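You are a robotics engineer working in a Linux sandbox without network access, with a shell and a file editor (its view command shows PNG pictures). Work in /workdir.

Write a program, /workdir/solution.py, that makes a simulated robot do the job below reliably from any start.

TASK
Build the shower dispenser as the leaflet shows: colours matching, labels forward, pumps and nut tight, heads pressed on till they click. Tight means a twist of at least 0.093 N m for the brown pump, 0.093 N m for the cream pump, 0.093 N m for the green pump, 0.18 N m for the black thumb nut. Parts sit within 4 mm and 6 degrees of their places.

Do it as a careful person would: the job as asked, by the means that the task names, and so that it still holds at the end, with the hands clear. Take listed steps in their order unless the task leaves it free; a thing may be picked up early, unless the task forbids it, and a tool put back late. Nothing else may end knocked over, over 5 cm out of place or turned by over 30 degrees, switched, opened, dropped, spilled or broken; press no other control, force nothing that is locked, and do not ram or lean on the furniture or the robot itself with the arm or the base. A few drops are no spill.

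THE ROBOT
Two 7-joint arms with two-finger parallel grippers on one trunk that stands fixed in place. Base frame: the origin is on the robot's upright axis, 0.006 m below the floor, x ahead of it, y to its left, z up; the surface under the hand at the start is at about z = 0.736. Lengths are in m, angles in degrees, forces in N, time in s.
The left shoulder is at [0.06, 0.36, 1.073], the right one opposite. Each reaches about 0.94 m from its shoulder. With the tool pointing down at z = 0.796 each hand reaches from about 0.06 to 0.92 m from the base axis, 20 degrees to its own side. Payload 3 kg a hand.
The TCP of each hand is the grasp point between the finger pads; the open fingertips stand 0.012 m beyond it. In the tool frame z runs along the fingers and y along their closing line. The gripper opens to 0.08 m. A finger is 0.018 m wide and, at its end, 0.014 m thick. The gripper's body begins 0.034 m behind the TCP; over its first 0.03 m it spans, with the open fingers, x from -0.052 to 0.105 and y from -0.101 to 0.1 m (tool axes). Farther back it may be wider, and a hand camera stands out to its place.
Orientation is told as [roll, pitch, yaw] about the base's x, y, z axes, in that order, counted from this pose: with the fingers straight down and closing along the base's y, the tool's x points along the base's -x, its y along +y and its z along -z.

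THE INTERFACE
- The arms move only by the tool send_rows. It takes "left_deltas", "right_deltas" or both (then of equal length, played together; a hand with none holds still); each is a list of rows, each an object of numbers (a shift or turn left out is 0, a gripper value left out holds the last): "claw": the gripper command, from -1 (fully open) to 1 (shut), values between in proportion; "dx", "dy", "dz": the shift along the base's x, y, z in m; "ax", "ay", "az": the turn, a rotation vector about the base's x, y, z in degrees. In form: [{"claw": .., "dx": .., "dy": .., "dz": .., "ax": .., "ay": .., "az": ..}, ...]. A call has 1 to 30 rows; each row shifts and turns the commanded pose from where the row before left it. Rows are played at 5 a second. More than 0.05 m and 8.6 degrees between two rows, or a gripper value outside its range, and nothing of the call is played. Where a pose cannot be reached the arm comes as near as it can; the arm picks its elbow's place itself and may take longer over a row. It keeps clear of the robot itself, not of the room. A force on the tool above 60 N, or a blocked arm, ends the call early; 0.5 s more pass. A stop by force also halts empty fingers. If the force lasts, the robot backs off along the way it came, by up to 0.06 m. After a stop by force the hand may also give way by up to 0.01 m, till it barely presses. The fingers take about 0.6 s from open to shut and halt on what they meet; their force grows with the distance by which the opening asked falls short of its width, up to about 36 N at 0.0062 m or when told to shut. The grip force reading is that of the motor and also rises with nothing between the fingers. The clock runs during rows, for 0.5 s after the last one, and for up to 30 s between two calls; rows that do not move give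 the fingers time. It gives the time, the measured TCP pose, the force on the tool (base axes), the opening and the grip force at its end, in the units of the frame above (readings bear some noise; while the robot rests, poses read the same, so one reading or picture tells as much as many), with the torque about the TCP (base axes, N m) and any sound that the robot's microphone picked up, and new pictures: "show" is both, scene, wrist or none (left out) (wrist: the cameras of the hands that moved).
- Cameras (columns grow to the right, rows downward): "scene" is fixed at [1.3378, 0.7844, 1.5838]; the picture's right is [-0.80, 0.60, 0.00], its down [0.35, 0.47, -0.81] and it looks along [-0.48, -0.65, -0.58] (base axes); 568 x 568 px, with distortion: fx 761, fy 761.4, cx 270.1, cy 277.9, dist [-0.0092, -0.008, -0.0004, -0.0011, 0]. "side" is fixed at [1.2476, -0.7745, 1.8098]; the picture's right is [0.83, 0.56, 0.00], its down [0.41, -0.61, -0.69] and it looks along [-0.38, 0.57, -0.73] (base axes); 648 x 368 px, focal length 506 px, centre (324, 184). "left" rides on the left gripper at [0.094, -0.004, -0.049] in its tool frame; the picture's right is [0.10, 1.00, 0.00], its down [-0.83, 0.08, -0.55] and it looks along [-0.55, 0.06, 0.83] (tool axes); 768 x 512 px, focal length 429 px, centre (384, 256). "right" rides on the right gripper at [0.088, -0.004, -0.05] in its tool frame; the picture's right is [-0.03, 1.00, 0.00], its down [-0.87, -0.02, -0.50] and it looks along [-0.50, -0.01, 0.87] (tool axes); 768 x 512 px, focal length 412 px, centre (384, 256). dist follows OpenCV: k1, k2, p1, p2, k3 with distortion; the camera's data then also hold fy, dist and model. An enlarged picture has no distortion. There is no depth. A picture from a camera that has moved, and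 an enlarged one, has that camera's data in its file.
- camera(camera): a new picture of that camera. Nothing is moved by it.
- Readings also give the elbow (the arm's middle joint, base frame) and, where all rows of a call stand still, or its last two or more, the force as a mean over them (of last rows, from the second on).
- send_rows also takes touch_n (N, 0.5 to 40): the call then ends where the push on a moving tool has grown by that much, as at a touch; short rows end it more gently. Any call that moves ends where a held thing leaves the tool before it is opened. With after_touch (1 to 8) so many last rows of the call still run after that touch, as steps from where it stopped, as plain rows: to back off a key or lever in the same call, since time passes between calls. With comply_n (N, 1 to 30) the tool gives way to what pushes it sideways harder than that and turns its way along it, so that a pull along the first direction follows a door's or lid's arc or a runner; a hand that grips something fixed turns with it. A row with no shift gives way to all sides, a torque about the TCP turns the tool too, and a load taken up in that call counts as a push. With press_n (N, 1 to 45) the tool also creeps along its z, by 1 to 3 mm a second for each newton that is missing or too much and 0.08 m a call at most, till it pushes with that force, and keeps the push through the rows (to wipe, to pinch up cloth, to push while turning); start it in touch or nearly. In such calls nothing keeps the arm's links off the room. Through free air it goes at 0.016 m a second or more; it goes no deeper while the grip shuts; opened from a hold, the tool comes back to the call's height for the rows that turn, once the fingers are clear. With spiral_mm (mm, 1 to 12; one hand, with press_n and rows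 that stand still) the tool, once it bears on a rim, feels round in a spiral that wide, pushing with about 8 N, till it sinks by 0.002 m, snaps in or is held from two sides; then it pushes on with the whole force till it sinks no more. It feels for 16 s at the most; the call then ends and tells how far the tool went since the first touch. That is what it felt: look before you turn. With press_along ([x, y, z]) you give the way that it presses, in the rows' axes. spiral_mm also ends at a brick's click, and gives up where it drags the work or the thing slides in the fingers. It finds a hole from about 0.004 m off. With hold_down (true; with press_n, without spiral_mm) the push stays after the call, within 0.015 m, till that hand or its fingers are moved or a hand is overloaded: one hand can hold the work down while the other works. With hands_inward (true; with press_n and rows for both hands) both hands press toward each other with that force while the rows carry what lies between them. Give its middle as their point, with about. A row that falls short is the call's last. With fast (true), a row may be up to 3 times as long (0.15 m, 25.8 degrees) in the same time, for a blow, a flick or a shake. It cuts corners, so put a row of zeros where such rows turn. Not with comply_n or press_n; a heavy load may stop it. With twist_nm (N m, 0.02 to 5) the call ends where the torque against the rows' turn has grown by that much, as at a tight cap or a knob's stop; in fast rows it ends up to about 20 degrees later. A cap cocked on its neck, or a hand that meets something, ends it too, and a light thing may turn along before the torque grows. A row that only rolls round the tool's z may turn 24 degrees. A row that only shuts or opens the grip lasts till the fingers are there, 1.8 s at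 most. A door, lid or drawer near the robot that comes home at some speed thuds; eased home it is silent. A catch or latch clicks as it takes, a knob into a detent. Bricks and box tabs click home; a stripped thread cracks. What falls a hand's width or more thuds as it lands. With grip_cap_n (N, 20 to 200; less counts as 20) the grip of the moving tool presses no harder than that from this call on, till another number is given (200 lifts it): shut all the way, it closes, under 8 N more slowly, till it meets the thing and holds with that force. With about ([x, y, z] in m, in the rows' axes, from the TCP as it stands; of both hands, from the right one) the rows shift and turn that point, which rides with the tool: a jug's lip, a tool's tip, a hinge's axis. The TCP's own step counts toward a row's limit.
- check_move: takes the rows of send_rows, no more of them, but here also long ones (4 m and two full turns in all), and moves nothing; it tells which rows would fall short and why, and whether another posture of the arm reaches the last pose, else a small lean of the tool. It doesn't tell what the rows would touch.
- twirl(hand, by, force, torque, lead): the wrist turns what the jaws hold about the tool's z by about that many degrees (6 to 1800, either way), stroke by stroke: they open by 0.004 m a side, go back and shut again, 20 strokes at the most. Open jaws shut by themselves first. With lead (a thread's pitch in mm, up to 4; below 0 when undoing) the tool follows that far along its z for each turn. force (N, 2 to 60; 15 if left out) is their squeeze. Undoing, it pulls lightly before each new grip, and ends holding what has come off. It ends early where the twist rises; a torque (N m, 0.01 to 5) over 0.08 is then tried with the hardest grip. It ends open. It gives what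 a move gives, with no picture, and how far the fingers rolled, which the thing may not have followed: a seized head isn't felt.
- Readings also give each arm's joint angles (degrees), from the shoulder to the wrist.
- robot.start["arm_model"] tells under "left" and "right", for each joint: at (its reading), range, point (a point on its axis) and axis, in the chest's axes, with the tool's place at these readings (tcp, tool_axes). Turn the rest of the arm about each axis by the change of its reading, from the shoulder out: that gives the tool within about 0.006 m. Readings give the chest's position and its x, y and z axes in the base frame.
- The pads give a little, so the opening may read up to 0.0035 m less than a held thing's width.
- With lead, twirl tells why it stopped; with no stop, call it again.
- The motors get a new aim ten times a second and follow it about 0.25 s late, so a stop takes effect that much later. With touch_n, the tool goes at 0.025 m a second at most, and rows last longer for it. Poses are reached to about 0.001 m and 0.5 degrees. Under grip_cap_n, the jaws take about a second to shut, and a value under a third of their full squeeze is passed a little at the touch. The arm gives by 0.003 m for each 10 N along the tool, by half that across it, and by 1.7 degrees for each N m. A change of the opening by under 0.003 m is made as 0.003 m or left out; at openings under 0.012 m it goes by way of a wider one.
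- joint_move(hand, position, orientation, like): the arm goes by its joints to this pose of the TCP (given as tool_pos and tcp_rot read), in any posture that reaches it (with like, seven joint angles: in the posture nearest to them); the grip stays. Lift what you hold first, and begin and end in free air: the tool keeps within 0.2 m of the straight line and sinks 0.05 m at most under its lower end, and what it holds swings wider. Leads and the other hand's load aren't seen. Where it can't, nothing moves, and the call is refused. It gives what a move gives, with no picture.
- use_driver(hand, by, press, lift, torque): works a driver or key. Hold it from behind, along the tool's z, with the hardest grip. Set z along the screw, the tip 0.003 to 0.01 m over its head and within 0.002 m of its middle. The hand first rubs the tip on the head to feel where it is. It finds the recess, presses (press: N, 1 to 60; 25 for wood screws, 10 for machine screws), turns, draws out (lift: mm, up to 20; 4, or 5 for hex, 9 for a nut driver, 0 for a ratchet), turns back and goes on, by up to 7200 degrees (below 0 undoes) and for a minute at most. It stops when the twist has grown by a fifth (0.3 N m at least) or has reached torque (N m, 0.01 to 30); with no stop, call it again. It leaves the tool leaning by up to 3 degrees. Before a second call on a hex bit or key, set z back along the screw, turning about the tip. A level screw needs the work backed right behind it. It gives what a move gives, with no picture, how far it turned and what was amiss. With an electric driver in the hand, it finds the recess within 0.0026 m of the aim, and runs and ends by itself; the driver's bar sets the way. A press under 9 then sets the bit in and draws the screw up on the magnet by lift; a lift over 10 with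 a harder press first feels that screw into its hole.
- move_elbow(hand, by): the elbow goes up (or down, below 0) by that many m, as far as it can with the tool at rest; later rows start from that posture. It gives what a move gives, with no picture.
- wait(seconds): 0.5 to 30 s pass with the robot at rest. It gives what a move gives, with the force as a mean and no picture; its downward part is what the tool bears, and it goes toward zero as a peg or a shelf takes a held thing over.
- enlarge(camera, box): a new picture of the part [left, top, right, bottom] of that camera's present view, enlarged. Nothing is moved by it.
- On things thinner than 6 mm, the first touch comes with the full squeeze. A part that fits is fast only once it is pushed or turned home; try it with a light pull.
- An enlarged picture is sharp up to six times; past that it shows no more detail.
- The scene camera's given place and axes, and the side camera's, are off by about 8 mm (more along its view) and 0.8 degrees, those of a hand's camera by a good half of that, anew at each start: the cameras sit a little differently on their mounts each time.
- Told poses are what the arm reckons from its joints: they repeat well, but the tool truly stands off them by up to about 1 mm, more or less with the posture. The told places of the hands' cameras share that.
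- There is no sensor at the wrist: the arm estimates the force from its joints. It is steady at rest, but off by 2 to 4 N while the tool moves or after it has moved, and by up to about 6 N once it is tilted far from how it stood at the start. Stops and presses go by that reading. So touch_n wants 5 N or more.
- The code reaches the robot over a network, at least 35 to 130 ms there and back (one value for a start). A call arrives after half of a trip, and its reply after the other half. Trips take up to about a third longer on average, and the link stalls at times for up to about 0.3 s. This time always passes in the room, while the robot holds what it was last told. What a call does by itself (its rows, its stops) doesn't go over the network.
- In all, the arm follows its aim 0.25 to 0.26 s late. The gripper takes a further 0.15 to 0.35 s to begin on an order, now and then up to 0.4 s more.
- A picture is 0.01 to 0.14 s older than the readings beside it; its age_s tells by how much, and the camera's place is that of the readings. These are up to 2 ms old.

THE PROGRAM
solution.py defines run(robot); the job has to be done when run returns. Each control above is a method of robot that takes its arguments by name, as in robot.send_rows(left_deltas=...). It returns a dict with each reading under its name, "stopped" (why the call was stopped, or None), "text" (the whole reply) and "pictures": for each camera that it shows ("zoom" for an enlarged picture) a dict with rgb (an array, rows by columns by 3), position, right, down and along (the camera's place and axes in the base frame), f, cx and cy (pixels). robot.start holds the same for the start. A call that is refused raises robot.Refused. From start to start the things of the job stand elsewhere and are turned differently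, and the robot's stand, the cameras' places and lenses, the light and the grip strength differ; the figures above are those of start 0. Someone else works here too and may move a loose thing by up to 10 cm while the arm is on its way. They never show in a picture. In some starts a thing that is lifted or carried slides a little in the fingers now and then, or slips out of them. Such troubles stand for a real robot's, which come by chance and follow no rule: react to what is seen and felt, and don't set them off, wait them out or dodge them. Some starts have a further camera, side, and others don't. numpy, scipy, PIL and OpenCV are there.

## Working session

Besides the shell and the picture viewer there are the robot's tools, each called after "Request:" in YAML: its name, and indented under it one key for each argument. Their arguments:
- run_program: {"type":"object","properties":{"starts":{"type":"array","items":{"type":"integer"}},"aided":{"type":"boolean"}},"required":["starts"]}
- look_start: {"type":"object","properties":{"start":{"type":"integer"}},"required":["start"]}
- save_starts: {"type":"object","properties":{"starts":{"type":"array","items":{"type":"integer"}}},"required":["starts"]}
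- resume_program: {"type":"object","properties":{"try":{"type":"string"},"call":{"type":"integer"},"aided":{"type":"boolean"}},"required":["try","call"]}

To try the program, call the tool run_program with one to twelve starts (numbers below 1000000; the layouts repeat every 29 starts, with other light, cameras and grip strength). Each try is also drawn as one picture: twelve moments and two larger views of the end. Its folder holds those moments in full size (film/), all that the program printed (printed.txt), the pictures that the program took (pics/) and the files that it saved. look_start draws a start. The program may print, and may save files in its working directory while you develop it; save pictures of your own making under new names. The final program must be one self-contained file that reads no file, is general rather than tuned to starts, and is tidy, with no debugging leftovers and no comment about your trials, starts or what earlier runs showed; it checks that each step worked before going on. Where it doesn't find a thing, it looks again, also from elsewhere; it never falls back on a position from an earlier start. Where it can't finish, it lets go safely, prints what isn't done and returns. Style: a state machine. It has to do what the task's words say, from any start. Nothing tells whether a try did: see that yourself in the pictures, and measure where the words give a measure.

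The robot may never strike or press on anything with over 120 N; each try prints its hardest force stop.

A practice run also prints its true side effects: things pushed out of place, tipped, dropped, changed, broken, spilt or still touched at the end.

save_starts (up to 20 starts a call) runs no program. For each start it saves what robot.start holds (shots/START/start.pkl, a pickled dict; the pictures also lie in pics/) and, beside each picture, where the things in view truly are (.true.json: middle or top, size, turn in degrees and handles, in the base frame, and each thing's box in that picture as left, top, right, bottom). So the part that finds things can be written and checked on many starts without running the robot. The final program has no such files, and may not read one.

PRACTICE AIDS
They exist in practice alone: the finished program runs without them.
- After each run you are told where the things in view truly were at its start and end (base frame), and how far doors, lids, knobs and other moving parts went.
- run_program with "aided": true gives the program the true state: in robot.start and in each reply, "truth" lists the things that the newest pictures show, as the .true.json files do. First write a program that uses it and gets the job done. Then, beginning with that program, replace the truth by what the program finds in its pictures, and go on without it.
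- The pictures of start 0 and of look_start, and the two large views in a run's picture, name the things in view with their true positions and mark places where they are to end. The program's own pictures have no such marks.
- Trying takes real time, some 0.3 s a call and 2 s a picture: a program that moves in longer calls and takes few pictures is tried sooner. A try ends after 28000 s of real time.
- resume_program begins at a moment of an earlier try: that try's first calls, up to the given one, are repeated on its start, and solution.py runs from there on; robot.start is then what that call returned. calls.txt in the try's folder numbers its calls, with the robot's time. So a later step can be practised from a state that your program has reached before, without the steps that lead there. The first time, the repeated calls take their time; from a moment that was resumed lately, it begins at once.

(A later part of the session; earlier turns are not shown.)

```bash
cd /workdir; cat src/c_vision.py
```

```text
from b_models import *
# ---------------------------------------------------------------- pictures

class Mount:
    """What is known of one camera: the correction of its told place, and how it shows the board and the table."""

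    def __init__(self):
        self.pose, self.board, self.wood = np.eye(4), np.log([110, 125, 110]), np.array([0.4, 0.24, -0.2])


class View:
    """A picture with its camera."""

    def __init__(self, picture, mount=None, tool=None, width=None):
        self.rgb, self.f = np.ascontiguousarray(picture["rgb"]), picture["f"]
        self.centre = np.array([picture["cx"], picture["cy"]]) - 0.5
        self.size = np.array(self.rgb.shape[1::-1])
        axes = np.array([picture["right"], picture["down"], picture["along"]]).T
        self.told = pose(Rotation.from_matrix(axes).as_matrix(), picture["position"])
        self.mount, self.slack, self.tool, self.width = mount or Mount(), np.zeros(6), tool, width
        self.blinds = [] if tool is None else [Body(gripper_shape(width), tool)]

    @cached_property
    def smooth(self):
        return cv2.GaussianBlur(self.rgb.astype(np.float32), (0, 0), 0.8)

    @property
    def pose(self):
        return nudged(self.told @ self.mount.pose, self.slack)

    @property
    def eye(self):
        return self.pose[:3, 3]

    def project(self, points):
        """Pixels and depths of points."""
        place = self.pose
        local = (points - place[:3, 3]) @ place[:3, :3]
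        return self.centre + self.f * local[..., :2] / np.maximum(local[..., 2:], 1e-3), local[..., 2]

    def within(self, pixels, border=4):
        return ((pixels > border) & (pixels < self.size - 1 - border)).all(-1)

    def sees(self, points, bodies=(), swell=1 * MM):
        seen, eye = self.within(self.project(points)[0]), self.eye
        for body, margin in [(b, 3 * MM) for b in self.blinds] + [(b, swell) for b in bodies]:
            seen[seen] = ~body.hides(points[seen], eye, margin)
        return seen

    def colours(self, points):
        return sample(self.smooth, self.project(points)[0])

    def balance(self, board, wood):
        """Takes the colours at these points of the board and of the table as the measure of all others."""
        if len(board) > 20:
            self.mount.board = np.median(np.log(self.colours(board) + 8), axis=0)
        self.board = self.mount.board
        if len(board) > 20 and len(wood) > 20:
            self.mount.wood = np.median(self.hues(wood), axis=1)
        self.wood = self.mount.wood

    def hues(self, points):
        """Light, redness and blueness at these points, as logarithms against the board's."""
        red, green, blue = np.moveaxis(np.log(self.colours(points) + 8) - self.board, -1, 0)
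        return (red + green + blue) / 3, red - green, blue - green

    def shows(self, colour, points):
        """How likely it is that this colour is what shows at each point."""
        (light, red, blue), (wood_light, wood_red, wood_blue) = self.hues(points), self.wood
        margins = {"green": (-0.08 - red - blue, 0.05 - red, 0.02 - blue),
                   "brown": (red - max(0.2, wood_red - 0.03), (wood_light - 0.15 - light) / 3),
                   "cream": ((light - 0.1) / 3, 0.55 * (wood_red - wood_blue) + 0.04 - red + blue, red + blue - 0.03),
                   "black": ((-0.12 - light) / 3, red + blue - 0.08, blue + 0.05),
                   "steel": (red + blue - 0.07, blue + 0.04, red - 0.02),
                   "blue": (blue - 0.08, 0.04 - red)}[colour]
        return special.expit(np.array(margins) / 0.02).prod(0)

    def fingertips(self):
        """The trace of the camera's own fingertips, which does not depend on where the arm stands."""
        rigid = copy.copy(self)
        rigid.slack, rigid.blinds = np.zeros(6), []
        return traces(Body(fingertip_shape(self.width), self.tool), [rigid])

    @cached_property
    def edge_distances(self):
        """For eight directions, the distance from each pixel to an edge that runs that way, in quarter pixels."""
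        roots = 2 * np.sqrt(cv2.GaussianBlur(self.smooth, (0, 0), 0.7) + 15)
        grey = unit(roots)
        slopes = [cv2.Sobel(roots, -1, *order, scale=0.25) for order in ((1, 0), (0, 1))]
        gx, gy = (2.4 * g - 1.4 * grey * (g * grey).sum(-1, keepdims=True) for g in slopes)
        double = ((gx + 1j * gy) ** 2).mean(-1)
        slope = 100 * np.sqrt(double)
        edges = cv2.Canny(slope.real.astype(np.int16), slope.imag.astype(np.int16), 35, 75, L2gradient=True) > 0
        way = np.angle(-double, deg=True) / 2
        maps = [cv2.distanceTransform(np.uint8(~edges | (np.abs(wrap(way - 22.5 * k, 180)) > 24)), cv2.DIST_L2, 3)
                for k in range(8)]
        return np.uint8(np.minimum(maps, 63) * 4)

    def edges(self, pixels, normals, reach):
        """Offsets along the normals to the likeliest edge within reach pixels, and how clear each is (0 to 1)."""
        steps = np.arange(-np.ceil(reach) - 2, np.ceil(reach) + 2.5)
        aside = np.array([-1.5, 0, 1.5])[:, None, None, None] * (normals[:, ::-1] * [1, -1])[:, None]
        strips = sample(self.smooth, pixels[:, None] + steps[:, None] * normals[:, None] + aside)
        middle = strips.mean(0)
        across = contrast(middle[:, 2:], middle[:, :-2])
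        sideways = contrast(strips[0], strips[2])[:, 2:-2] / 1.5
        before, here, after = across[:, :-2], across[:, 1:-1], across[:, 2:]
        strength = here / np.sqrt(middle[:, 2:-2].mean(-1) + 15)
        clear = ((here >= before) & (here > after) & (here > 1.7 * sideways)) * strength ** 2 / (strength ** 2 + 0.4)
        best = (clear * (1 + 0.1 * np.log1p(strength)) * np.exp(-(steps[2:-2] / reach) ** 2)).argmax(1)
        a, b, c, clear = (values[np.arange(len(best)), best] for values in (before, here, after, clear))
        return steps[best + 2] + np.clip(0.5 * (a - c) / np.minimum(a - 2 * b + c, -1e-6), -0.5, 0.5), clear


def sample(image, pixels):
    flat = np.clip(pixels, -9999, 9999).reshape(-1, 2).astype(np.float32)
    padded = np.vstack([flat, np.zeros((256 - len(flat) % 256, 2), np.float32)]).reshape(-1, 256, 2)
    values = cv2.remap(image, padded, None, cv2.INTER_LINEAR, borderMode=cv2.BORDER_REPLICATE)
    return values.reshape((-1,) + image.shape[2:])[:len(flat)].reshape(pixels.shape[:-1] + image.shape[2:])


def contrast(a, b):
    """How much two colours differ; a change of hue counts for more than a change of light."""
    change, grey = a - b, a + b + 1
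    light = np.einsum("...k,...k", change, grey) ** 2 / np.einsum("...k,...k", grey, grey)
    return np.sqrt(np.maximum(light + 6 * (np.einsum("...k,...k", change, change) - light), 0) / 3)


class Trace:
    """The edges of a body that a view should show."""

    def __init__(self, body, view, others=(), most=400):
        self.body, self.view = body, view
        shape, eye = body.shape, apply(inverse(body.pose), view.eye)
        index = np.flatnonzero(shape.outline(eye))
        index = index[view.within(view.project(apply(body.pose, shape.points[index]))[0])]
        stride = len(index) // most + 1
        index = index[::stride]
        index = index[~shape.hides(shape.points[index], eye)]
        self.index = index[view.sees(apply(body.pose, shape.points[index]), [b for b in others if b is not body])]
        sight = unit(eye - shape.points[self.index])
        self.lengths = shape.lengths[self.index] * norm(np.cross(shape.tangents[self.index], sight))

    def match(self, reach, growth=1.0):
        """Seeks each edge within reach metres of where it should be."""
        body, view = self.body, self.view
        self.points = apply(body.pose, body.shape.points[self.index] * growth)
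        self.pixels, depths = view.project(self.points)
        ahead = view.project(self.points + 1e-4 * body.shape.tangents[self.index] @ body.pose[:3, :3].T)[0]
        self.normals = unit(ahead - self.pixels)[:, ::-1] * [1, -1]
        self.reach = float(np.clip(reach * view.f / np.median(depths), 1.5, 40))
        self.offsets, self.clear = view.edges(self.pixels, self.normals, self.reach)
        spread = 0.35 * self.reach
        self.weights = self.lengths * self.clear / (1 + (self.offsets / spread) ** 2) / (spread + 0.5) ** 2
        slant = ((self.pixels - view.centre) * self.normals).sum(1) / view.f
        self.slopes = np.c_[self.normals, -slant] * (view.f / depths[:, None]) @ view.pose[:3, :3].T
        return self

    def rates(self, origin):
        """Pixels of offset for each unit of a shift, and of a turn about origin."""
        return np.c_[self.slopes, np.cross(self.points - origin, self.slopes)]

    @property
    def hits(self):
        return self.clear * np.exp(-(self.offsets / (0.75 * self.reach)) ** 2)


def traces(body, views, others=(), most=400):
    return [trace for trace in (Trace(body, view, others, most) for view in views) if len(trace.index) > 5]


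def agreement(body, views, others=(), reach=1.5 * MM):
    """The share of the body's edges that the views confirm."""
    matched = [trace.match(reach) for trace in traces(body, views, others)]
    return sum(t.hits @ t.lengths for t in matched) / (sum(t.lengths.sum() for t in matched) + 5)


def likeness(shape, poses, moves, views, others=(), blur=3 * MM):
    """A quick guess of agreement() for each of many poses near one place, after each of these moves."""
    centre = apply(poses, shape.middle).mean(0)
    falloff = np.arange(256, dtype=np.float32) / 4
    hits, total = np.zeros((len(poses), len(moves))), np.full(len(poses), 1e-6)
    for view in views:
        middle, depth = view.project(centre)
        if depth < 0.03 or not view.within(middle, -shape.radius * view.f / depth):
            continue
        eyes = apply(inverse(poses), view.eye)
        weights = shape.outline(eyes) * shape.lengths * np.sqrt(1.001 - (unit(eyes) @ shape.tangents.T) ** 2)
        sums, count = weights.sum(1), 64
        marks = (np.cumsum(sums) - sums)[:, None] + sums[:, None] * (np.arange(count) + 0.5) / count
        index = np.searchsorted(np.cumsum(weights), marks) % weights.shape[1]
        points = apply(poses, shape.points[index])
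        pixels = view.project(points)[0]
        ahead = view.project(apply(poses, (shape.points + 1e-4 * shape.tangents)[index]))[0]
        way = np.round(heading(ahead - pixels) / 22.5).astype(np.int32) % 8
        seen = view.sees(points.reshape(-1, 3), others).reshape(index.shape).astype(np.float32)
        spots = pixels.round().astype(np.int32) @ np.int32([1, view.size[0]]) + way * np.int32(view.size.prod())
        steps = (view.project(centre + moves)[0] - middle).round().astype(np.int32) @ np.int32([1, view.size[0]])
        near = np.exp(-(falloff * np.float32(depth / (blur * view.f))) ** 2)
        found = near[view.edge_distances.take(spots[..., None] + steps, mode="clip")]
        hits += (seen[:, None] @ found)[:, 0]
        total += seen.sum(1)
    return hits / (0.7 * total + 0.3 * total.max() + 5)[:, None]


def likeliest(shape, poses, moves, *sight):
    scores = likeness(shape, poses, moves, *sight) - norm(moves)
    which, move = np.unravel_index(scores.argmax(), scores.shape)
    return shift(moves[move]) @ poses[which]


# How far a body may be off its supposed pose, along and about three axes.
FREE = (0.01, 0.01, 0.01, 0.3, 0.3, 0.3)
LEVEL = (0.01, 0.01, 1e-6, 1e-6, 1e-6, 0.3)
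NUDGED = (0.003, 0.003, 1e-6, 1e-6, 1e-6, 0.05)
SHIFTED = (0.003, 0.003, 0.0003, 1e-6, 1e-6, 1e-6)
PINCHED = np.array([0.002, 0.001, 0.002, 0.02, 0.005, 0.05])


def fit(body, views, reaches, others=(), freedom=FREE, axes=np.eye(3), stretch=False, riders=()):
    """Moves a body, with the riders on it, till its edges lie on those of the views.

    reaches: how far edges are sought (mm), round by round. With stretch the body may also seem larger or
    smaller than its shape; gives that factor.
    """
    first, growth = body.pose, 1.0
    both = np.kron(np.eye(2), axes)
    prior = np.eye(7) * (400 if stretch else 1e14)
    prior[:6, :6] = both @ np.diag(np.array(freedom) ** -2.0) @ both.T
    for reach in reaches:
        shown = [trace for member in (body, *riders) for trace in traces(member, views, others)]
        for _ in range(2):
            normal, pull, origin = prior.copy(), prior[:, :6] @ difference(body.pose, first), body.pose[:3, 3]
            for trace in shown:
                trace.match(reach * MM, growth)
                rates = np.c_[trace.rates(origin), (trace.slopes * (trace.points - origin)).sum(1)]
                normal += rates.T @ (rates * trace.weights[:, None])
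                pull += rates.T @ (trace.weights * trace.offsets)
            step = np.linalg.solve(normal, pull)
            growth += step[6]
            body.move(step, riders)
    return growth


# ---------------------------------------------------------------- the fixture

TABLE_HEIGHT = 0.736
SLACK = np.array([0.5 * MM] * 3 + [0.001] * 3)


def find_board(views):
    """A rough pose of the work board: the large oblong that is greener and darker than the wood round it."""
    cell = 0.008
    xs, ys = np.arange(0.1, 1.3, cell), np.arange(-1.0, 1.0, cell)
    floor = np.stack(np.meshgrid(xs, ys, [TABLE_HEIGHT], indexing="ij"), -1)[:, :, 0]
    votes, counts = np.zeros((2,) + floor.shape[:2], np.float32)
    for view in views:
        pixels = view.project(floor)[0]
        seen = view.within(pixels)
        colour = np.log(sample(cv2.blur(view.smooth, (5, 5)), pixels) + 4)
        green, light = colour[..., 1] - colour[..., 0], colour[..., 0]
        if seen.sum() > 500:
            wood = seen & (light >= np.percentile(light[seen], 60))
            green, light = green - np.median(green[wood]), light - np.median(light[wood])
            votes += seen * np.where((green > 0.07) & (light < -0.25) & (light > -1.4), 1, -1)
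            counts += seen
    votes /= np.maximum(counts, 1)
    patch = np.stack(np.meshgrid(*[np.arange(-55, 56) * cell] * 2, [0], indexing="ij"), -1)[:, :, 0]
    half = np.array([np.ptp(BOARD_X), np.ptp(BOARD_Y)]) * MM / 2
    best = (-np.inf, None)
    for yaw in range(0, 180, 2):
        outside = (np.abs(patch @ turn(Z, yaw)[:3, :2]) - half).max(-1)
        mask = (outside < 0) * 1.0 - ((outside > 0.01) & (outside < 0.06))
        score = cv2.filter2D(votes, -1, (mask / np.abs(mask).sum()).astype(np.float32), borderType=cv2.BORDER_CONSTANT)
        if score.max() > best[0]:
            best = (score.max(), shift(floor.reshape(-1, 3)[score.argmax()]) @ turn(Z, yaw))
    return best[1] if best[0] > 0.25 else None


def calibrate(fixture, views, tips, reaches, others=()):
    """Fits the places of the cameras and, given fingertips to go by, the fixture's pose and size. Gives its growth."""
    mounts = list({id(view.mount): view.mount for view in views}.values())
    growth = 1.0
    for reach in reaches:
        shown = traces(fixture, views, others, 900)
        slack = SLACK if reach < 4 else SLACK / 100
        spreads = np.concatenate([[0.02, 0.02, 0.02, 1e-7, 1e-7, 0.1, 0.05] if tips else [1e-7] * 7]
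                                 + [[0.004] * 3 + [0.01] * 3] * len(mounts) + [slack] * len(shown))
        for _ in range(2):
            normal = np.diag(spreads ** -2.0)
            pull = -normal @ np.concatenate([np.zeros(7)] + [difference(np.eye(4), m.pose) for m in mounts]
                                            + [trace.view.slack for trace in shown])
            for k, trace in enumerate(shown):
                trace.match(reach * MM, growth)
                camera, origin = trace.view.pose, fixture.pose[:3, 3]
                own = -trace.rates(camera[:3, 3])
                rates = np.c_[trace.rates(origin), (trace.slopes * (trace.points - origin)).sum(1),
                              own @ np.kron(np.eye(2), camera[:3, :3]), own]
                at = np.r_[0:7, 7 + 6 * mounts.index(trace.view.mount) + np.arange(6),
                           7 + 6 * (len(mounts) + k) + np.arange(6)]
                normal[np.ix_(at, at)] += rates.T @ (rates * trace.weights[:, None])
                pull[at] += rates.T @ (trace.weights * trace.offsets)
            for trace in tips:
                camera = trace.match(MM).view.pose
                rates = -trace.rates(camera[:3, 3]) @ np.kron(np.eye(2), camera[:3, :3])
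                at = 7 + 6 * mounts.index(trace.view.mount) + np.arange(6)
                normal[np.ix_(at, at)] += rates.T @ (rates * trace.weights[:, None])
                pull[at] += rates.T @ (trace.weights * trace.offsets)
            step = np.linalg.solve(normal, pull)
            fixture.pose, growth = nudged(fixture.pose, step), growth * (1 + step[6])
            steps = step[7:].reshape(-1, 6)
            for mount, move in zip(mounts, steps):
                mount.pose = mount.pose @ nudged(np.eye(4), move)
            for trace, move in zip(shown, steps[len(mounts):]):
                trace.view.slack = trace.view.slack + move
    return growth


def seat_camera(tips):
    """Shifts a hand's camera till it sees its own fingertips where they are."""
    body, mount = tips[0].body, tips[0].view.mount
    mount.pose = np.eye(4)
    depths, moves = box([0], [0], np.arange(-18, 19) * MM), box(*[np.arange(-14, 14, 0.5) * MM] * 2, [0])
    score = -(norm(depths[:, None] + moves) / 0.04) ** 2 * len(tips)
    for trace in tips:
        axes = trace.view.pose[:3, :3].T
        score += likeness(body.shape, shift(depths @ axes) @ trace.body.pose, moves @ axes, [trace.view], blur=0.6 * MM)
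    depth, move = np.unravel_index(score.argmax(), score.shape)
    mount.pose = shift(-depths[depth] - moves[move])


def find_fixture(rough, views):
    """The fixture and the kit's scale, or None. This calibrates the cameras of the views."""
    tips = [trace for view in views for trace in view.fingertips()]
    for least, scale in itertools.product((0.68, 0.55), (1.0, 1.06, 0.95)):
        for view in views:
            view.slack = np.zeros(6)
        for mount in {trace.view.mount for trace in tips}:
            seat_camera([trace for trace in tips if trace.view.mount is mount])
        board = Body(board_shape(scale), rough @ shift([0, -np.mean(BOARD_Y) * MM, 0]))
        for reaches in ((35, 25, 18), (15, 12, 8, 5)):
            scale *= calibrate(board, views, tips, reaches)
            board.shape = board_shape(scale)
        shape = fixture_shape(scale)
        ways = [Body(shape, about(board.middle, turn(Z, yaw)) @ board.pose) for yaw in (0, 180)]
        fixture = max(ways, key=lambda body: agreement(body, views, reach=5 * MM))
        for reaches in ((8, 6, 4), (3, 2, 1.2)):
            scale *= calibrate(fixture, views, tips, reaches)
            fixture.shape = fixture_shape(scale)
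        if agreement(fixture, views) > least:
            return fixture, scale
    return None


# ---------------------------------------------------------------- the things round the board

def edge_support(starts, ends, views):
    """How well the views show a straight edge between each of these pairs of points."""
    points = np.linspace(*np.broadcast_arrays(starts, ends), 24)
    hits = total = 0
    for view in views:
        pixels = view.project(points)[0]
        seen = view.within(pixels)
        way = np.round(heading(pixels[-1] - pixels[0]) / 22.5).astype(int) % 8
        column, row = np.moveaxis(np.clip(pixels.round(), 0, view.size - 1).astype(int), -1, 0)
        hits = hits + (seen * np.exp(-(view.edge_distances[way, row, column] / 8) ** 2)).sum(0)
        total = total + seen.sum(0)
    return hits / (total + 20)


def find_leaflet(table, views):
    """The leaflet on its stand behind the board. table is the fixture's frame, lowered to the table's top."""
    places = table @ shift(box([0], np.arange(0.125, 0.3, 0.002), [0]))[:, None] @ turn(Z, np.arange(-15, 15, 0.5))
    support = edge_support(apply(places, -0.17 * X), apply(places, 0.17 * X), views)
    foot = places[np.unravel_index(support.argmax(), support.shape)]
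    ends = []
    for side in (-1, 1):
        corners = box(side * np.arange(0.08, 0.36, 0.001), [0], [0])
        support = edge_support(apply(foot, corners), apply(foot, corners + [0, 0.11, 0.204]), views)
        ends.append(corners[np.flatnonzero(support > 0.55 * support.max())[-1], 0] - side * 1.5 * MM)
    scale = (ends[1] - ends[0]) / 0.391
    leaflet = Body(leaflet_shape(scale), foot @ shift([np.mean(ends), 0.086 * scale, 0]))
    leaflet.shape = leaflet_shape(scale * fit(leaflet, views, (4, 3), freedom=LEVEL, stretch=True))
    return leaflet if 0.85 < scale < 1.35 else None


def find_basket(table, views):
    """The basket, by its rim round the blue cloth in it."""
    cells = box(np.arange(-0.9, 0.9, 0.01), np.arange(-0.4, 0.4, 0.01), [0.04])
    blue = np.zeros(len(cells))
    for view in (view for view in views if view.tool is not None):
        blue += view.sees(apply(table, cells)) * (view.shows("blue", apply(table, cells)) - 0.5)
    if (blue > 0).sum() < 30:
        return None
    cloth = np.median(cells[blue > 0], axis=0) * [1, 1, 0]
    offsets, heights, best = np.arange(0.08, 0.2, 0.0015), np.arange(0.072, 0.105, 0.002), (0, None)
    for yaw in np.arange(-10, 11):
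        place = table @ shift(cloth) @ turn(Z, yaw)
        sides, middles = place @ turn(Z, [0, 90, 180, 270]), box(offsets, [0], heights)
        support = edge_support(apply(sides, middles - 0.08 * Y), apply(sides, middles + 0.08 * Y), views)
        likely = np.abs(offsets - np.array([0.12, 0.155, 0.12, 0.155])[:, None]) < 0.04
        support = (support.reshape(4, len(offsets), -1) + 0.3 * offsets[:, None]) * likely[..., None]
        score = support.max(1).sum(0)
        if score.max() > best[0]:
            east, north, west, south = offsets[support[..., score.argmax()].argmax(1)] + 2 * MM
            shape = basket_shape((east + west) / 2 / MM, (north + south) / 2 / MM, heights[score.argmax()] / MM + 1)
            best = (score.max(), Body(shape, place @ shift([(east - west) / 2, (north - south) / 2, 0])))
    return best[1]
```

```bash
cd /workdir; cat src/d_scene.py
```

```text
from c_vision import *
# ---------------------------------------------------------------- the scene

class Obstacles:
    """Points to keep clear of, above a ground whose height is given by a function."""

    FAR = 0.025

    def __init__(self, points, ground=lambda points: -1):
        self.points, self.ground = points, ground
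        self.tree = cKDTree(points, balanced_tree=False, compact_nodes=False)

    def gaps(self, centres, radii):
        """The least gap that each group of balls leaves."""
        distance = self.tree.query(centres, distance_upper_bound=np.max(radii) + self.FAR, eps=0.02)[0]
        return (np.minimum(distance, centres[..., 2] - self.ground(centres)) - radii).min(-1, initial=self.FAR)


class Part(Body):
    """A loose part of the kit. Its pose is None while it is not known where it is."""

    def __init__(self, kind, colour, shape):
        super().__init__(shape)
        self.kind, self.colour, self.name = kind, colour, f"{colour} {kind}"
        self.round, self.faced = kind in ("pump", "nut"), kind != "bottle"
        self.handled = self.fastened = self.done = self.sought = False
        self.tries, self.last_seen = 0, None
        self.clarity = 0.45 if self.name == "green head" else 0.62
        self.core = (shape.solids[0].min(0) + shape.solids[0].max(0)) / 2

    @property
    def centre(self):
        return apply(self.pose, self.core)

    def lose(self):
        self.last_seen, self.pose = self.centre, None

    def lies(self):
        """The orientations in which the part can rest, as poses that put its core at the origin."""
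        side = turn(X, 90)
        ways = {"bottle": [(np.eye(4), 90, 10), (side, 360, 10), (turn(X, 55), 360, 15)],
                "pump": [(side, 360, 6), (turn(X, 79), 360, 6), (np.eye(4), 1, 1)],
                "plate": [(np.eye(4), 360, 4), (turn(X, 171), 360, 4)],
                "nut": [(np.eye(4), 1, 1), (side, 180, 20)],
                "head": [(way, 360, 15) for way in [*turn(X, [0, -25, 25, 180]), *side @ turn(Z, [-76, 76])]]}
        turns = [turn(Z, np.arange(0, span, step)) @ way for way, span, step in ways[self.kind]]
        return np.concatenate(turns) @ shift(-self.core)


class Scene:
    """What is known about the things on the table."""

    def __init__(self):
        self.fixture, self.furniture, self.parts, self.order = None, [], {}, COLOURS
        self.random, self.mishaps = np.random.default_rng(0), []

    def furnish(self, fixture, scale):
        self.fixture = Body(Shape(*bench_pieces(), scale, spacing=4, grain=3), fixture.pose)
        self.holder = Body(Shape(*holder_pieces(), scale, spacing=3, grain=3), fixture.pose)
        self.furniture, self.unit = [self.fixture, self.holder], scale * MM
        self.table = fixture.pose @ shift(-Z * BOARD_DEPTH * self.unit)
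        for kind, make in PART_SHAPES.items():
            shape = make(scale)
            for colour in {"plate": ["steel"], "nut": ["black"]}.get(kind, COLOURS):
                self.parts[kind, colour] = Part(kind, colour, shape)

    def at(self, millimetres):
        """Points of the fixture."""
        return apply(self.fixture.pose, np.asarray(millimetres) * self.unit)

    def seat(self, part):
        """The pose of a part in the finished dispenser."""
        if part.kind in ("plate", "nut"):
            point = {"plate": [0, POCKETS[1, 1], POST[2]], "nut": POST + Z * PLATE}[part.kind]
        else:
            point = POCKETS[self.order.index(part.colour)] + Z * SEAT_HEIGHTS[part.kind]
        return self.holder.pose @ shift(np.array(point) * self.unit)

    def misfit(self, part):
        """How far a part is beside its seat and above it, in millimetres, and by how many degrees it is turned."""
        local = inverse(self.seat(part)) @ part.pose
        point = (POST[1] - POCKETS[1, 1]) * Y * (part.kind == "plate")
        offset = apply(local, point * self.unit) / self.unit - point
        return norm(offset[:2]), offset[2], max(tilt(local), 0 if part.round else abs(heading(local[:3, 0])))

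    def bodies(self, without=()):
        return [body for body in (*self.furniture, *self.parts.values()) if body.pose is not None and body not in without]

    def loose(self):
        return [part for part in self.parts.values() if part.pose is not None and not part.done]

    def supposing(self, places):
        """A copy of the scene in which some parts have these other places, or none."""
        other = copy.copy(self)
        other.parts = {key: copy.copy(part) if part in places else part for key, part in self.parts.items()}
        for part, place in places.items():
            other.parts[part.kind, part.colour].pose = place
        return other

    def holds(self, point):
        """Whether a point lies over the holder or a hole of the rack."""
        over_holder = (np.abs(apply(inverse(self.holder.pose), point)[:2]) < np.array([95, 45]) * self.unit).all()
        return over_holder or norm(self.at(RACK_HOLES) - point).min() < 0.015

    def dread(self, tools):
        """A cost for tool poses that are like those at which something has gone wrong."""
        return sum(1.2 * np.exp(-apart(tools, mishap, 0.03, 25) ** 2) for mishap in self.mishaps if tools.size)

    def ground(self, points):
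        if self.fixture is None:
            return TABLE_HEIGHT + 0.29
        local = (points - self.fixture.pose[:3, 3]) @ self.fixture.pose[:3, :2] / self.unit
        inside = (np.abs(local[..., 0]) < BOARD_X[1]) & (local[..., 1] > BOARD_Y[0]) & (local[..., 1] < BOARD_Y[1])
        return np.where(inside, self.fixture.pose[2, 3], self.table[2, 3])

    def obstacles(self, without=()):
        skins = [apply(body.pose, body.shape.skin) for body in self.bodies(without)]
        return Obstacles(np.vstack(skins + [np.zeros((1, 3))]), self.ground)

    def clearance(self, points, without=(), most=0.015):
        """The least gap from each group of points to the bodies; below zero where it sinks into one."""
        return np.min([body.clearances(points, most).min(-1) for body in self.bodies(without)], axis=0)

    def balance(self, view):
        if self.fixture is None:
            return view
        board = self.at(box(np.linspace(*BOARD_X, 90), np.linspace(*BOARD_Y, 36), [2]))
        wood = self.at(box(np.linspace(-400, 400, 60), (-260, -230, -200, -185, 125, 140, 155), [2 - BOARD_DEPTH]))
        view.balance(*(spots[view.sees(spots, self.bodies())] for spots in (board, wood)))
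        return view

    # -- finding parts

    def tint(self, colour, points, views, others, doubt=0.1):
        """How surely each point shows this colour in all views that see it."""
        total = count = 0
        for view in views:
            seen = view.sees(points, others)
            total, count = total + seen * np.sqrt(view.shows(colour, points)), count + seen
        return (total / (count + doubt)) ** 2

    def seeds(self, part, views, near, radius):
        """Places where the part may rest, since its colour stands out just above them; the likeliest first."""
        size, height = {"bottle": (0.02, 0.024), "plate": (0.04, 0.004)}.get(part.kind, (0.01, 0.012))
        step, others = size / 2.5, self.bodies([part])
        span = np.arange(-radius, radius, step)
        cells = box(span, span, [0]) + near
        cells[:, 2] = self.ground(cells)
        tint = np.zeros(len(cells))
        local = np.abs(apply(inverse(self.table), cells)[:, :2]) / [0.42, 0.26]
        remoteness = np.clip(local.max(1), 1, None)
        close = remoteness < 1.7
        tint[close] = self.tint(part.colour, cells[close] + height * Z, views, others, 1.0)
        tint = tint.reshape(len(span), -1)
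        blob = ndimage.gaussian_filter(tint, 1.3) - 0.9 * ndimage.gaussian_filter(tint, 5)
        peaks = np.flatnonzero((blob == ndimage.maximum_filter(blob, 7)) & (blob > 0.025))
        seeds = list(cells[peaks[np.argsort(-blob.ravel()[peaks] / remoteness[peaks] ** 3)]])
        perches = list(self.at(RACK_HOLES + Z * TUBE_END)) * (part.kind == "pump")
        if part.handled:
            tops = thinned(self.obstacles([part]).points, 0.006)
            tops = tops[(tops[:, 2] > self.ground(tops) + 0.01) & (norm((tops - near)[:, :2]) < radius)]
            tint = self.tint(part.colour, tops + height * Z, views, others, 1.0)
            perches += list(thinned(tops[np.argsort(-tint)[:min(30, (tint > 0.15).sum())]], 0.03)[:3])
        return seeds[:1] + perches + seeds[1:24]

    def lift(self, part):
        """How far the part is above the ground."""
        corners = apply(part.pose, part.shape.corners)
        return np.percentile(corners[:, 2] - self.ground(corners), 3)

    def credit(self, part, views):
        """How well the views bear out the part's outline and colour at its pose."""
        others, solid = self.bodies([part]), part.shape.solids[0]
        inner = apply(part.pose, part.core + 0.6 * (solid - part.core)[::len(solid) // 40 + 1])
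        seen = sum(view.sees(inner, others) for view in views) > 0
        tint = self.tint(part.colour, inner[seen], views, others).mean() if seen.any() else 0
        return agreement(part, views, others) * min(1, 0.4 + 1.5 * tint, 0.6 + seen.mean()) * (self.lift(part) > -5 * MM)

    def bore_shows(self, head, views):
        """Whether the upper end of a head is dark in its middle, as its underside is."""
        end = (HEAD + 0.5 if tilt(head.pose) < 90 else -0.5)
        points = apply(head.pose, np.vstack([ring(1, end, sides=8), ring(7, end, sides=8)]) * self.unit)
        lights = [view.hues(points)[0] for view in views if view.sees(points, self.bodies(), 0).all()]
        return sum(np.median(light[8:]) - light[:8].mean() - 0.2 for light in lights) > 0

    def seems_flipped(self, part, views):
        """Whether a head or the nut, whose outlines hardly tell it, lies the other way up than supposed."""
        upward = part.pose[2, 2]
        if part.kind == "head" and abs(upward) > 0.7:
            return self.bore_shows(part, views) == (upward > 0)
        return part.kind == "nut" and abs(upward) > 0.95 and 2.8 * MM < -upward * self.lift(part) < 7 * MM

    def refine(self, part, guess, views):
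        """Fits the part from a close guess. Gives its credit and its pose."""
        part.pose, others = guess, self.bodies([part])
        fit(part, views, (4, 2.5, 1.5), others)
        if self.seems_flipped(part, views):
            part.pose = part.pose @ about(part.core, turn(Y, 180))
            fit(part, views, (4, 2.5, 1.5), others)
        return self.credit(part, views), part.pose

    def settle(self, part, guess, views):
        """Like refine(), from a rough guess."""
        for blur in (4 * MM, 3 * MM):
            spins = self.random.normal(size=(60, 3)) * 2.2 * blur / part.shape.radius * (np.arange(60) > 0)[:, None]
            poses = about(apply(guess, part.core), pose(Rotation.from_rotvec(spins).as_matrix())) @ guess
            guess = likeliest(part.shape, poses, box(*[np.arange(-2, 3) * 0.7 * blur] * 3), views,
                              self.bodies([part]), blur)
        return self.refine(part, guess, views)

    def guesses(self, part, seed, views):
        """The three best poses for a part that rests near the seed, each with its score."""
        lies, found = part.lies(), []
        blur, count = {"bottle": (4.5 * MM, 7), "plate": (5 * MM, 14)}.get(part.kind, (3 * MM, 4))
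        moves = box(*[np.arange(-count, count + 1) * blur] * 2, [0])
        poses = shift(seed - np.outer(apply(lies, part.shape.corners)[..., 2].min(1), Z)) @ lies
        scores = likeness(part.shape, poses, moves, views, self.bodies([part]), blur)
        for _ in range(3):
            which, move = np.unravel_index(scores.argmax(), scores.shape)
            found.append((scores[which, move], shift(moves[move]) @ poses[which]))
            scores[norm(difference(poses, poses[which])[:, 3:]) < 0.7] = 0
        return found

    def find(self, part, views):
        """Seeks a part: round where it should be, or else all over the table. Tells whether it was found."""
        before, found = part.pose, [(0.7 * part.clarity, None)]
        seeds = self.seeds(part, views, *((self.fixture.middle, 0.65) if before is None else (part.centre, 0.15)))
        if before is not None:
            credit, place = self.refine(part, before, views)
            found.append((credit + 0.04, place))
        for first in range(0, len(seeds), 4):
            guesses = [guess for seed in seeds[first:first + 4] for guess in self.guesses(part, seed, views)]
            guesses.sort(key=lambda guess: -guess[0])
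            found += [self.settle(part, guess, views) for score, guess in guesses[:4]
                      if score > max(0.8 * guesses[0][0], 0.2)]
            if max(credit for credit, _ in found) > part.clarity:
                break
        part.pose = max(found, key=lambda item: item[0])[1]
        if before is not None:
            part.last_seen = apply(before, part.core)
        if part.kind == "bottle":
            self.keep_face(part, before)
        if part.pose is not None and part.kind != "pump" and abs(self.lift(part)) < 3 * MM \
                and np.radians(tilt(part.pose)) * part.shape.radius < 3 * MM:
            part.pose = about(part.centre, swing(part.pose[:3, 2], Z)) @ part.pose
            part.pose = shift(-Z * self.lift(part)) @ part.pose
        return part.pose is not None

    def follow(self, body, views, riders=()):
        """The step by which a body that slides on the table, with its riders, has moved from where it should be."""
        others, before = [other for other in self.bodies() if other is not body], body.pose
        places = [(agreement(body, views, others), before)]
        for reaches in ((4, 2.5, 1.5), (25, 15, 8, 4, 2)):
            fit(body, views, reaches, others, NUDGED if reaches[0] < 10 else LEVEL, riders=riders)
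            places.append((agreement(body, views, others) - 0.15 * (reaches[0] > 10), body.pose))
            if places[-1][0] > 0.55:
                break
        body.move(difference(body.pose, before), riders)
        return difference(before, max(places, key=lambda item: item[0] * (item[0] > 0.4))[1])

    def track(self, views):
        """Follows the board and the holder, which slide when they are pushed, and what stands on them."""
        built = [part for part in self.parts.values() if part.done]
        lying = [part for part in self.loose() if self.lift(part) < 0.01 and self.ground(part.centre) > self.table[2, 3]]
        self.fixture.move(self.follow(self.fixture, views), [self.holder] + built + lying)
        self.holder.move(self.follow(self.holder, views, built), built)

    def opening(self, part):
        """A point just over the neck, stem or stud that takes a part."""
        if part.kind in ("plate", "nut"):
            return apply(self.holder.pose, np.r_[POST[:2], STUD_TOP + 2] * self.unit)
        height = MOUTH if part.kind == "pump" else SEAT_HEIGHTS["pump"] + STEM_TOP
        return apply(self.seat(self.parts["bottle", part.colour]), (height + 3) * Z * self.unit)

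    def sight_seat(self, part, views):
        """The seat of a part in the hand, shifted to where the views show the neck, stem or stud that takes it."""
        scene = self.supposing({part: None})
        scene.track(views)
        if part.kind == "bottle":
            return self.seat(part)
        taker = self.parts.get(({"pump": "bottle", "head": "pump"}.get(part.kind), part.colour))
        mate = Body(taker.shape, self.seat(taker)) if taker else Body(stud_shape(self.unit / MM), self.holder.pose)
        before = mate.middle
        fit(mate, views, (3, 2, 1, 0.6), scene.bodies([taker or self.holder]), SHIFTED)
        return shift((mate.middle - before) * [1, 1, 0]) @ self.seat(part)

    def review(self, views, subject):
        """Follows whatever else has moved, among the things that these views of a subject show well."""
        self.track(views)
        for part in (part for part in self.loose() if part is not subject):
            skin, others = apply(part.pose, part.shape.skin[::20]), self.bodies([part])
            if all(view.sees(skin, others).mean() > 0.7 for view in views) and self.credit(part, views) < 0.6 * part.clarity:
                self.find(part, views)

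    # -- print and colours

    def read_order(self, views):
        """Which colour goes into which pocket, by the tags on the holder's front."""
        tags = [apply(self.holder.pose, box(x + np.linspace(-20, 20, 9), [TAG_Y], (16, 31)) * self.unit)
                for x in POCKETS[:, 0]]
        tints = {colour: [self.tint(colour, tag, views, self.bodies()).mean() for tag in tags] for colour in COLOURS}
        self.order = max(itertools.permutations(COLOURS),
                         key=lambda order: sum(tints[colour][k] for k, colour in enumerate(order)))

    @staticmethod
    def keep_face(bottle, before):
        """A bottle's label is still known to be on the same face only if the bottle is much where it was."""
        bottle.faced &= before is not None and bottle.pose is not None
        if bottle.faced:
            ways = bottle.pose @ turn(Z, SQUARE)
            changes = apart(ways, before, 0.015, 23)
            bottle.pose, bottle.faced = ways[changes.argmin()], bool(changes.min() < 1)

    def read_label(self, bottle, views):
        """Turns a bottle's frame to where its label is. Gives the normals of the faces that are still in doubt."""
        faces, strengths = bottle.pose @ turn(Z, SQUARE), np.full(4, np.nan)
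        heights = np.add.outer(LABEL_ROWS, np.add.outer((-1.5, 0, 1.5), (-0.7, 0, 0.7)))
        patch = box(np.arange(-13, 13, 0.5), [-BOTTLE_HALF], heights.ravel()) * self.unit
        for (k, face), view in itertools.product(enumerate(faces), views):
            points = apply(face, patch)
            if angle(view.eye - points.mean(0), -face[:3, 1]) < 68 and view.sees(points[::37], self.bodies([bottle])).all():
                light = view.hues(points)[0].reshape(-1, *heights.shape).mean((0, 3))
                below, name, above = light * (-4 if bottle.colour == "cream" else 1)
                strengths[k] = np.fmax(strengths[k], (name - np.maximum(below, above)).max())
        unseen = np.isnan(strengths)
        if (strengths > 0.1).any() or unseen.sum() <= 1:
            bottle.pose, bottle.faced = faces[np.where(unseen, 0.1, strengths).argmax()], True
        elif not unseen[0]:
            bottle.faced = False
        return -faces[unseen & (not bottle.faced), :3, 1]
```

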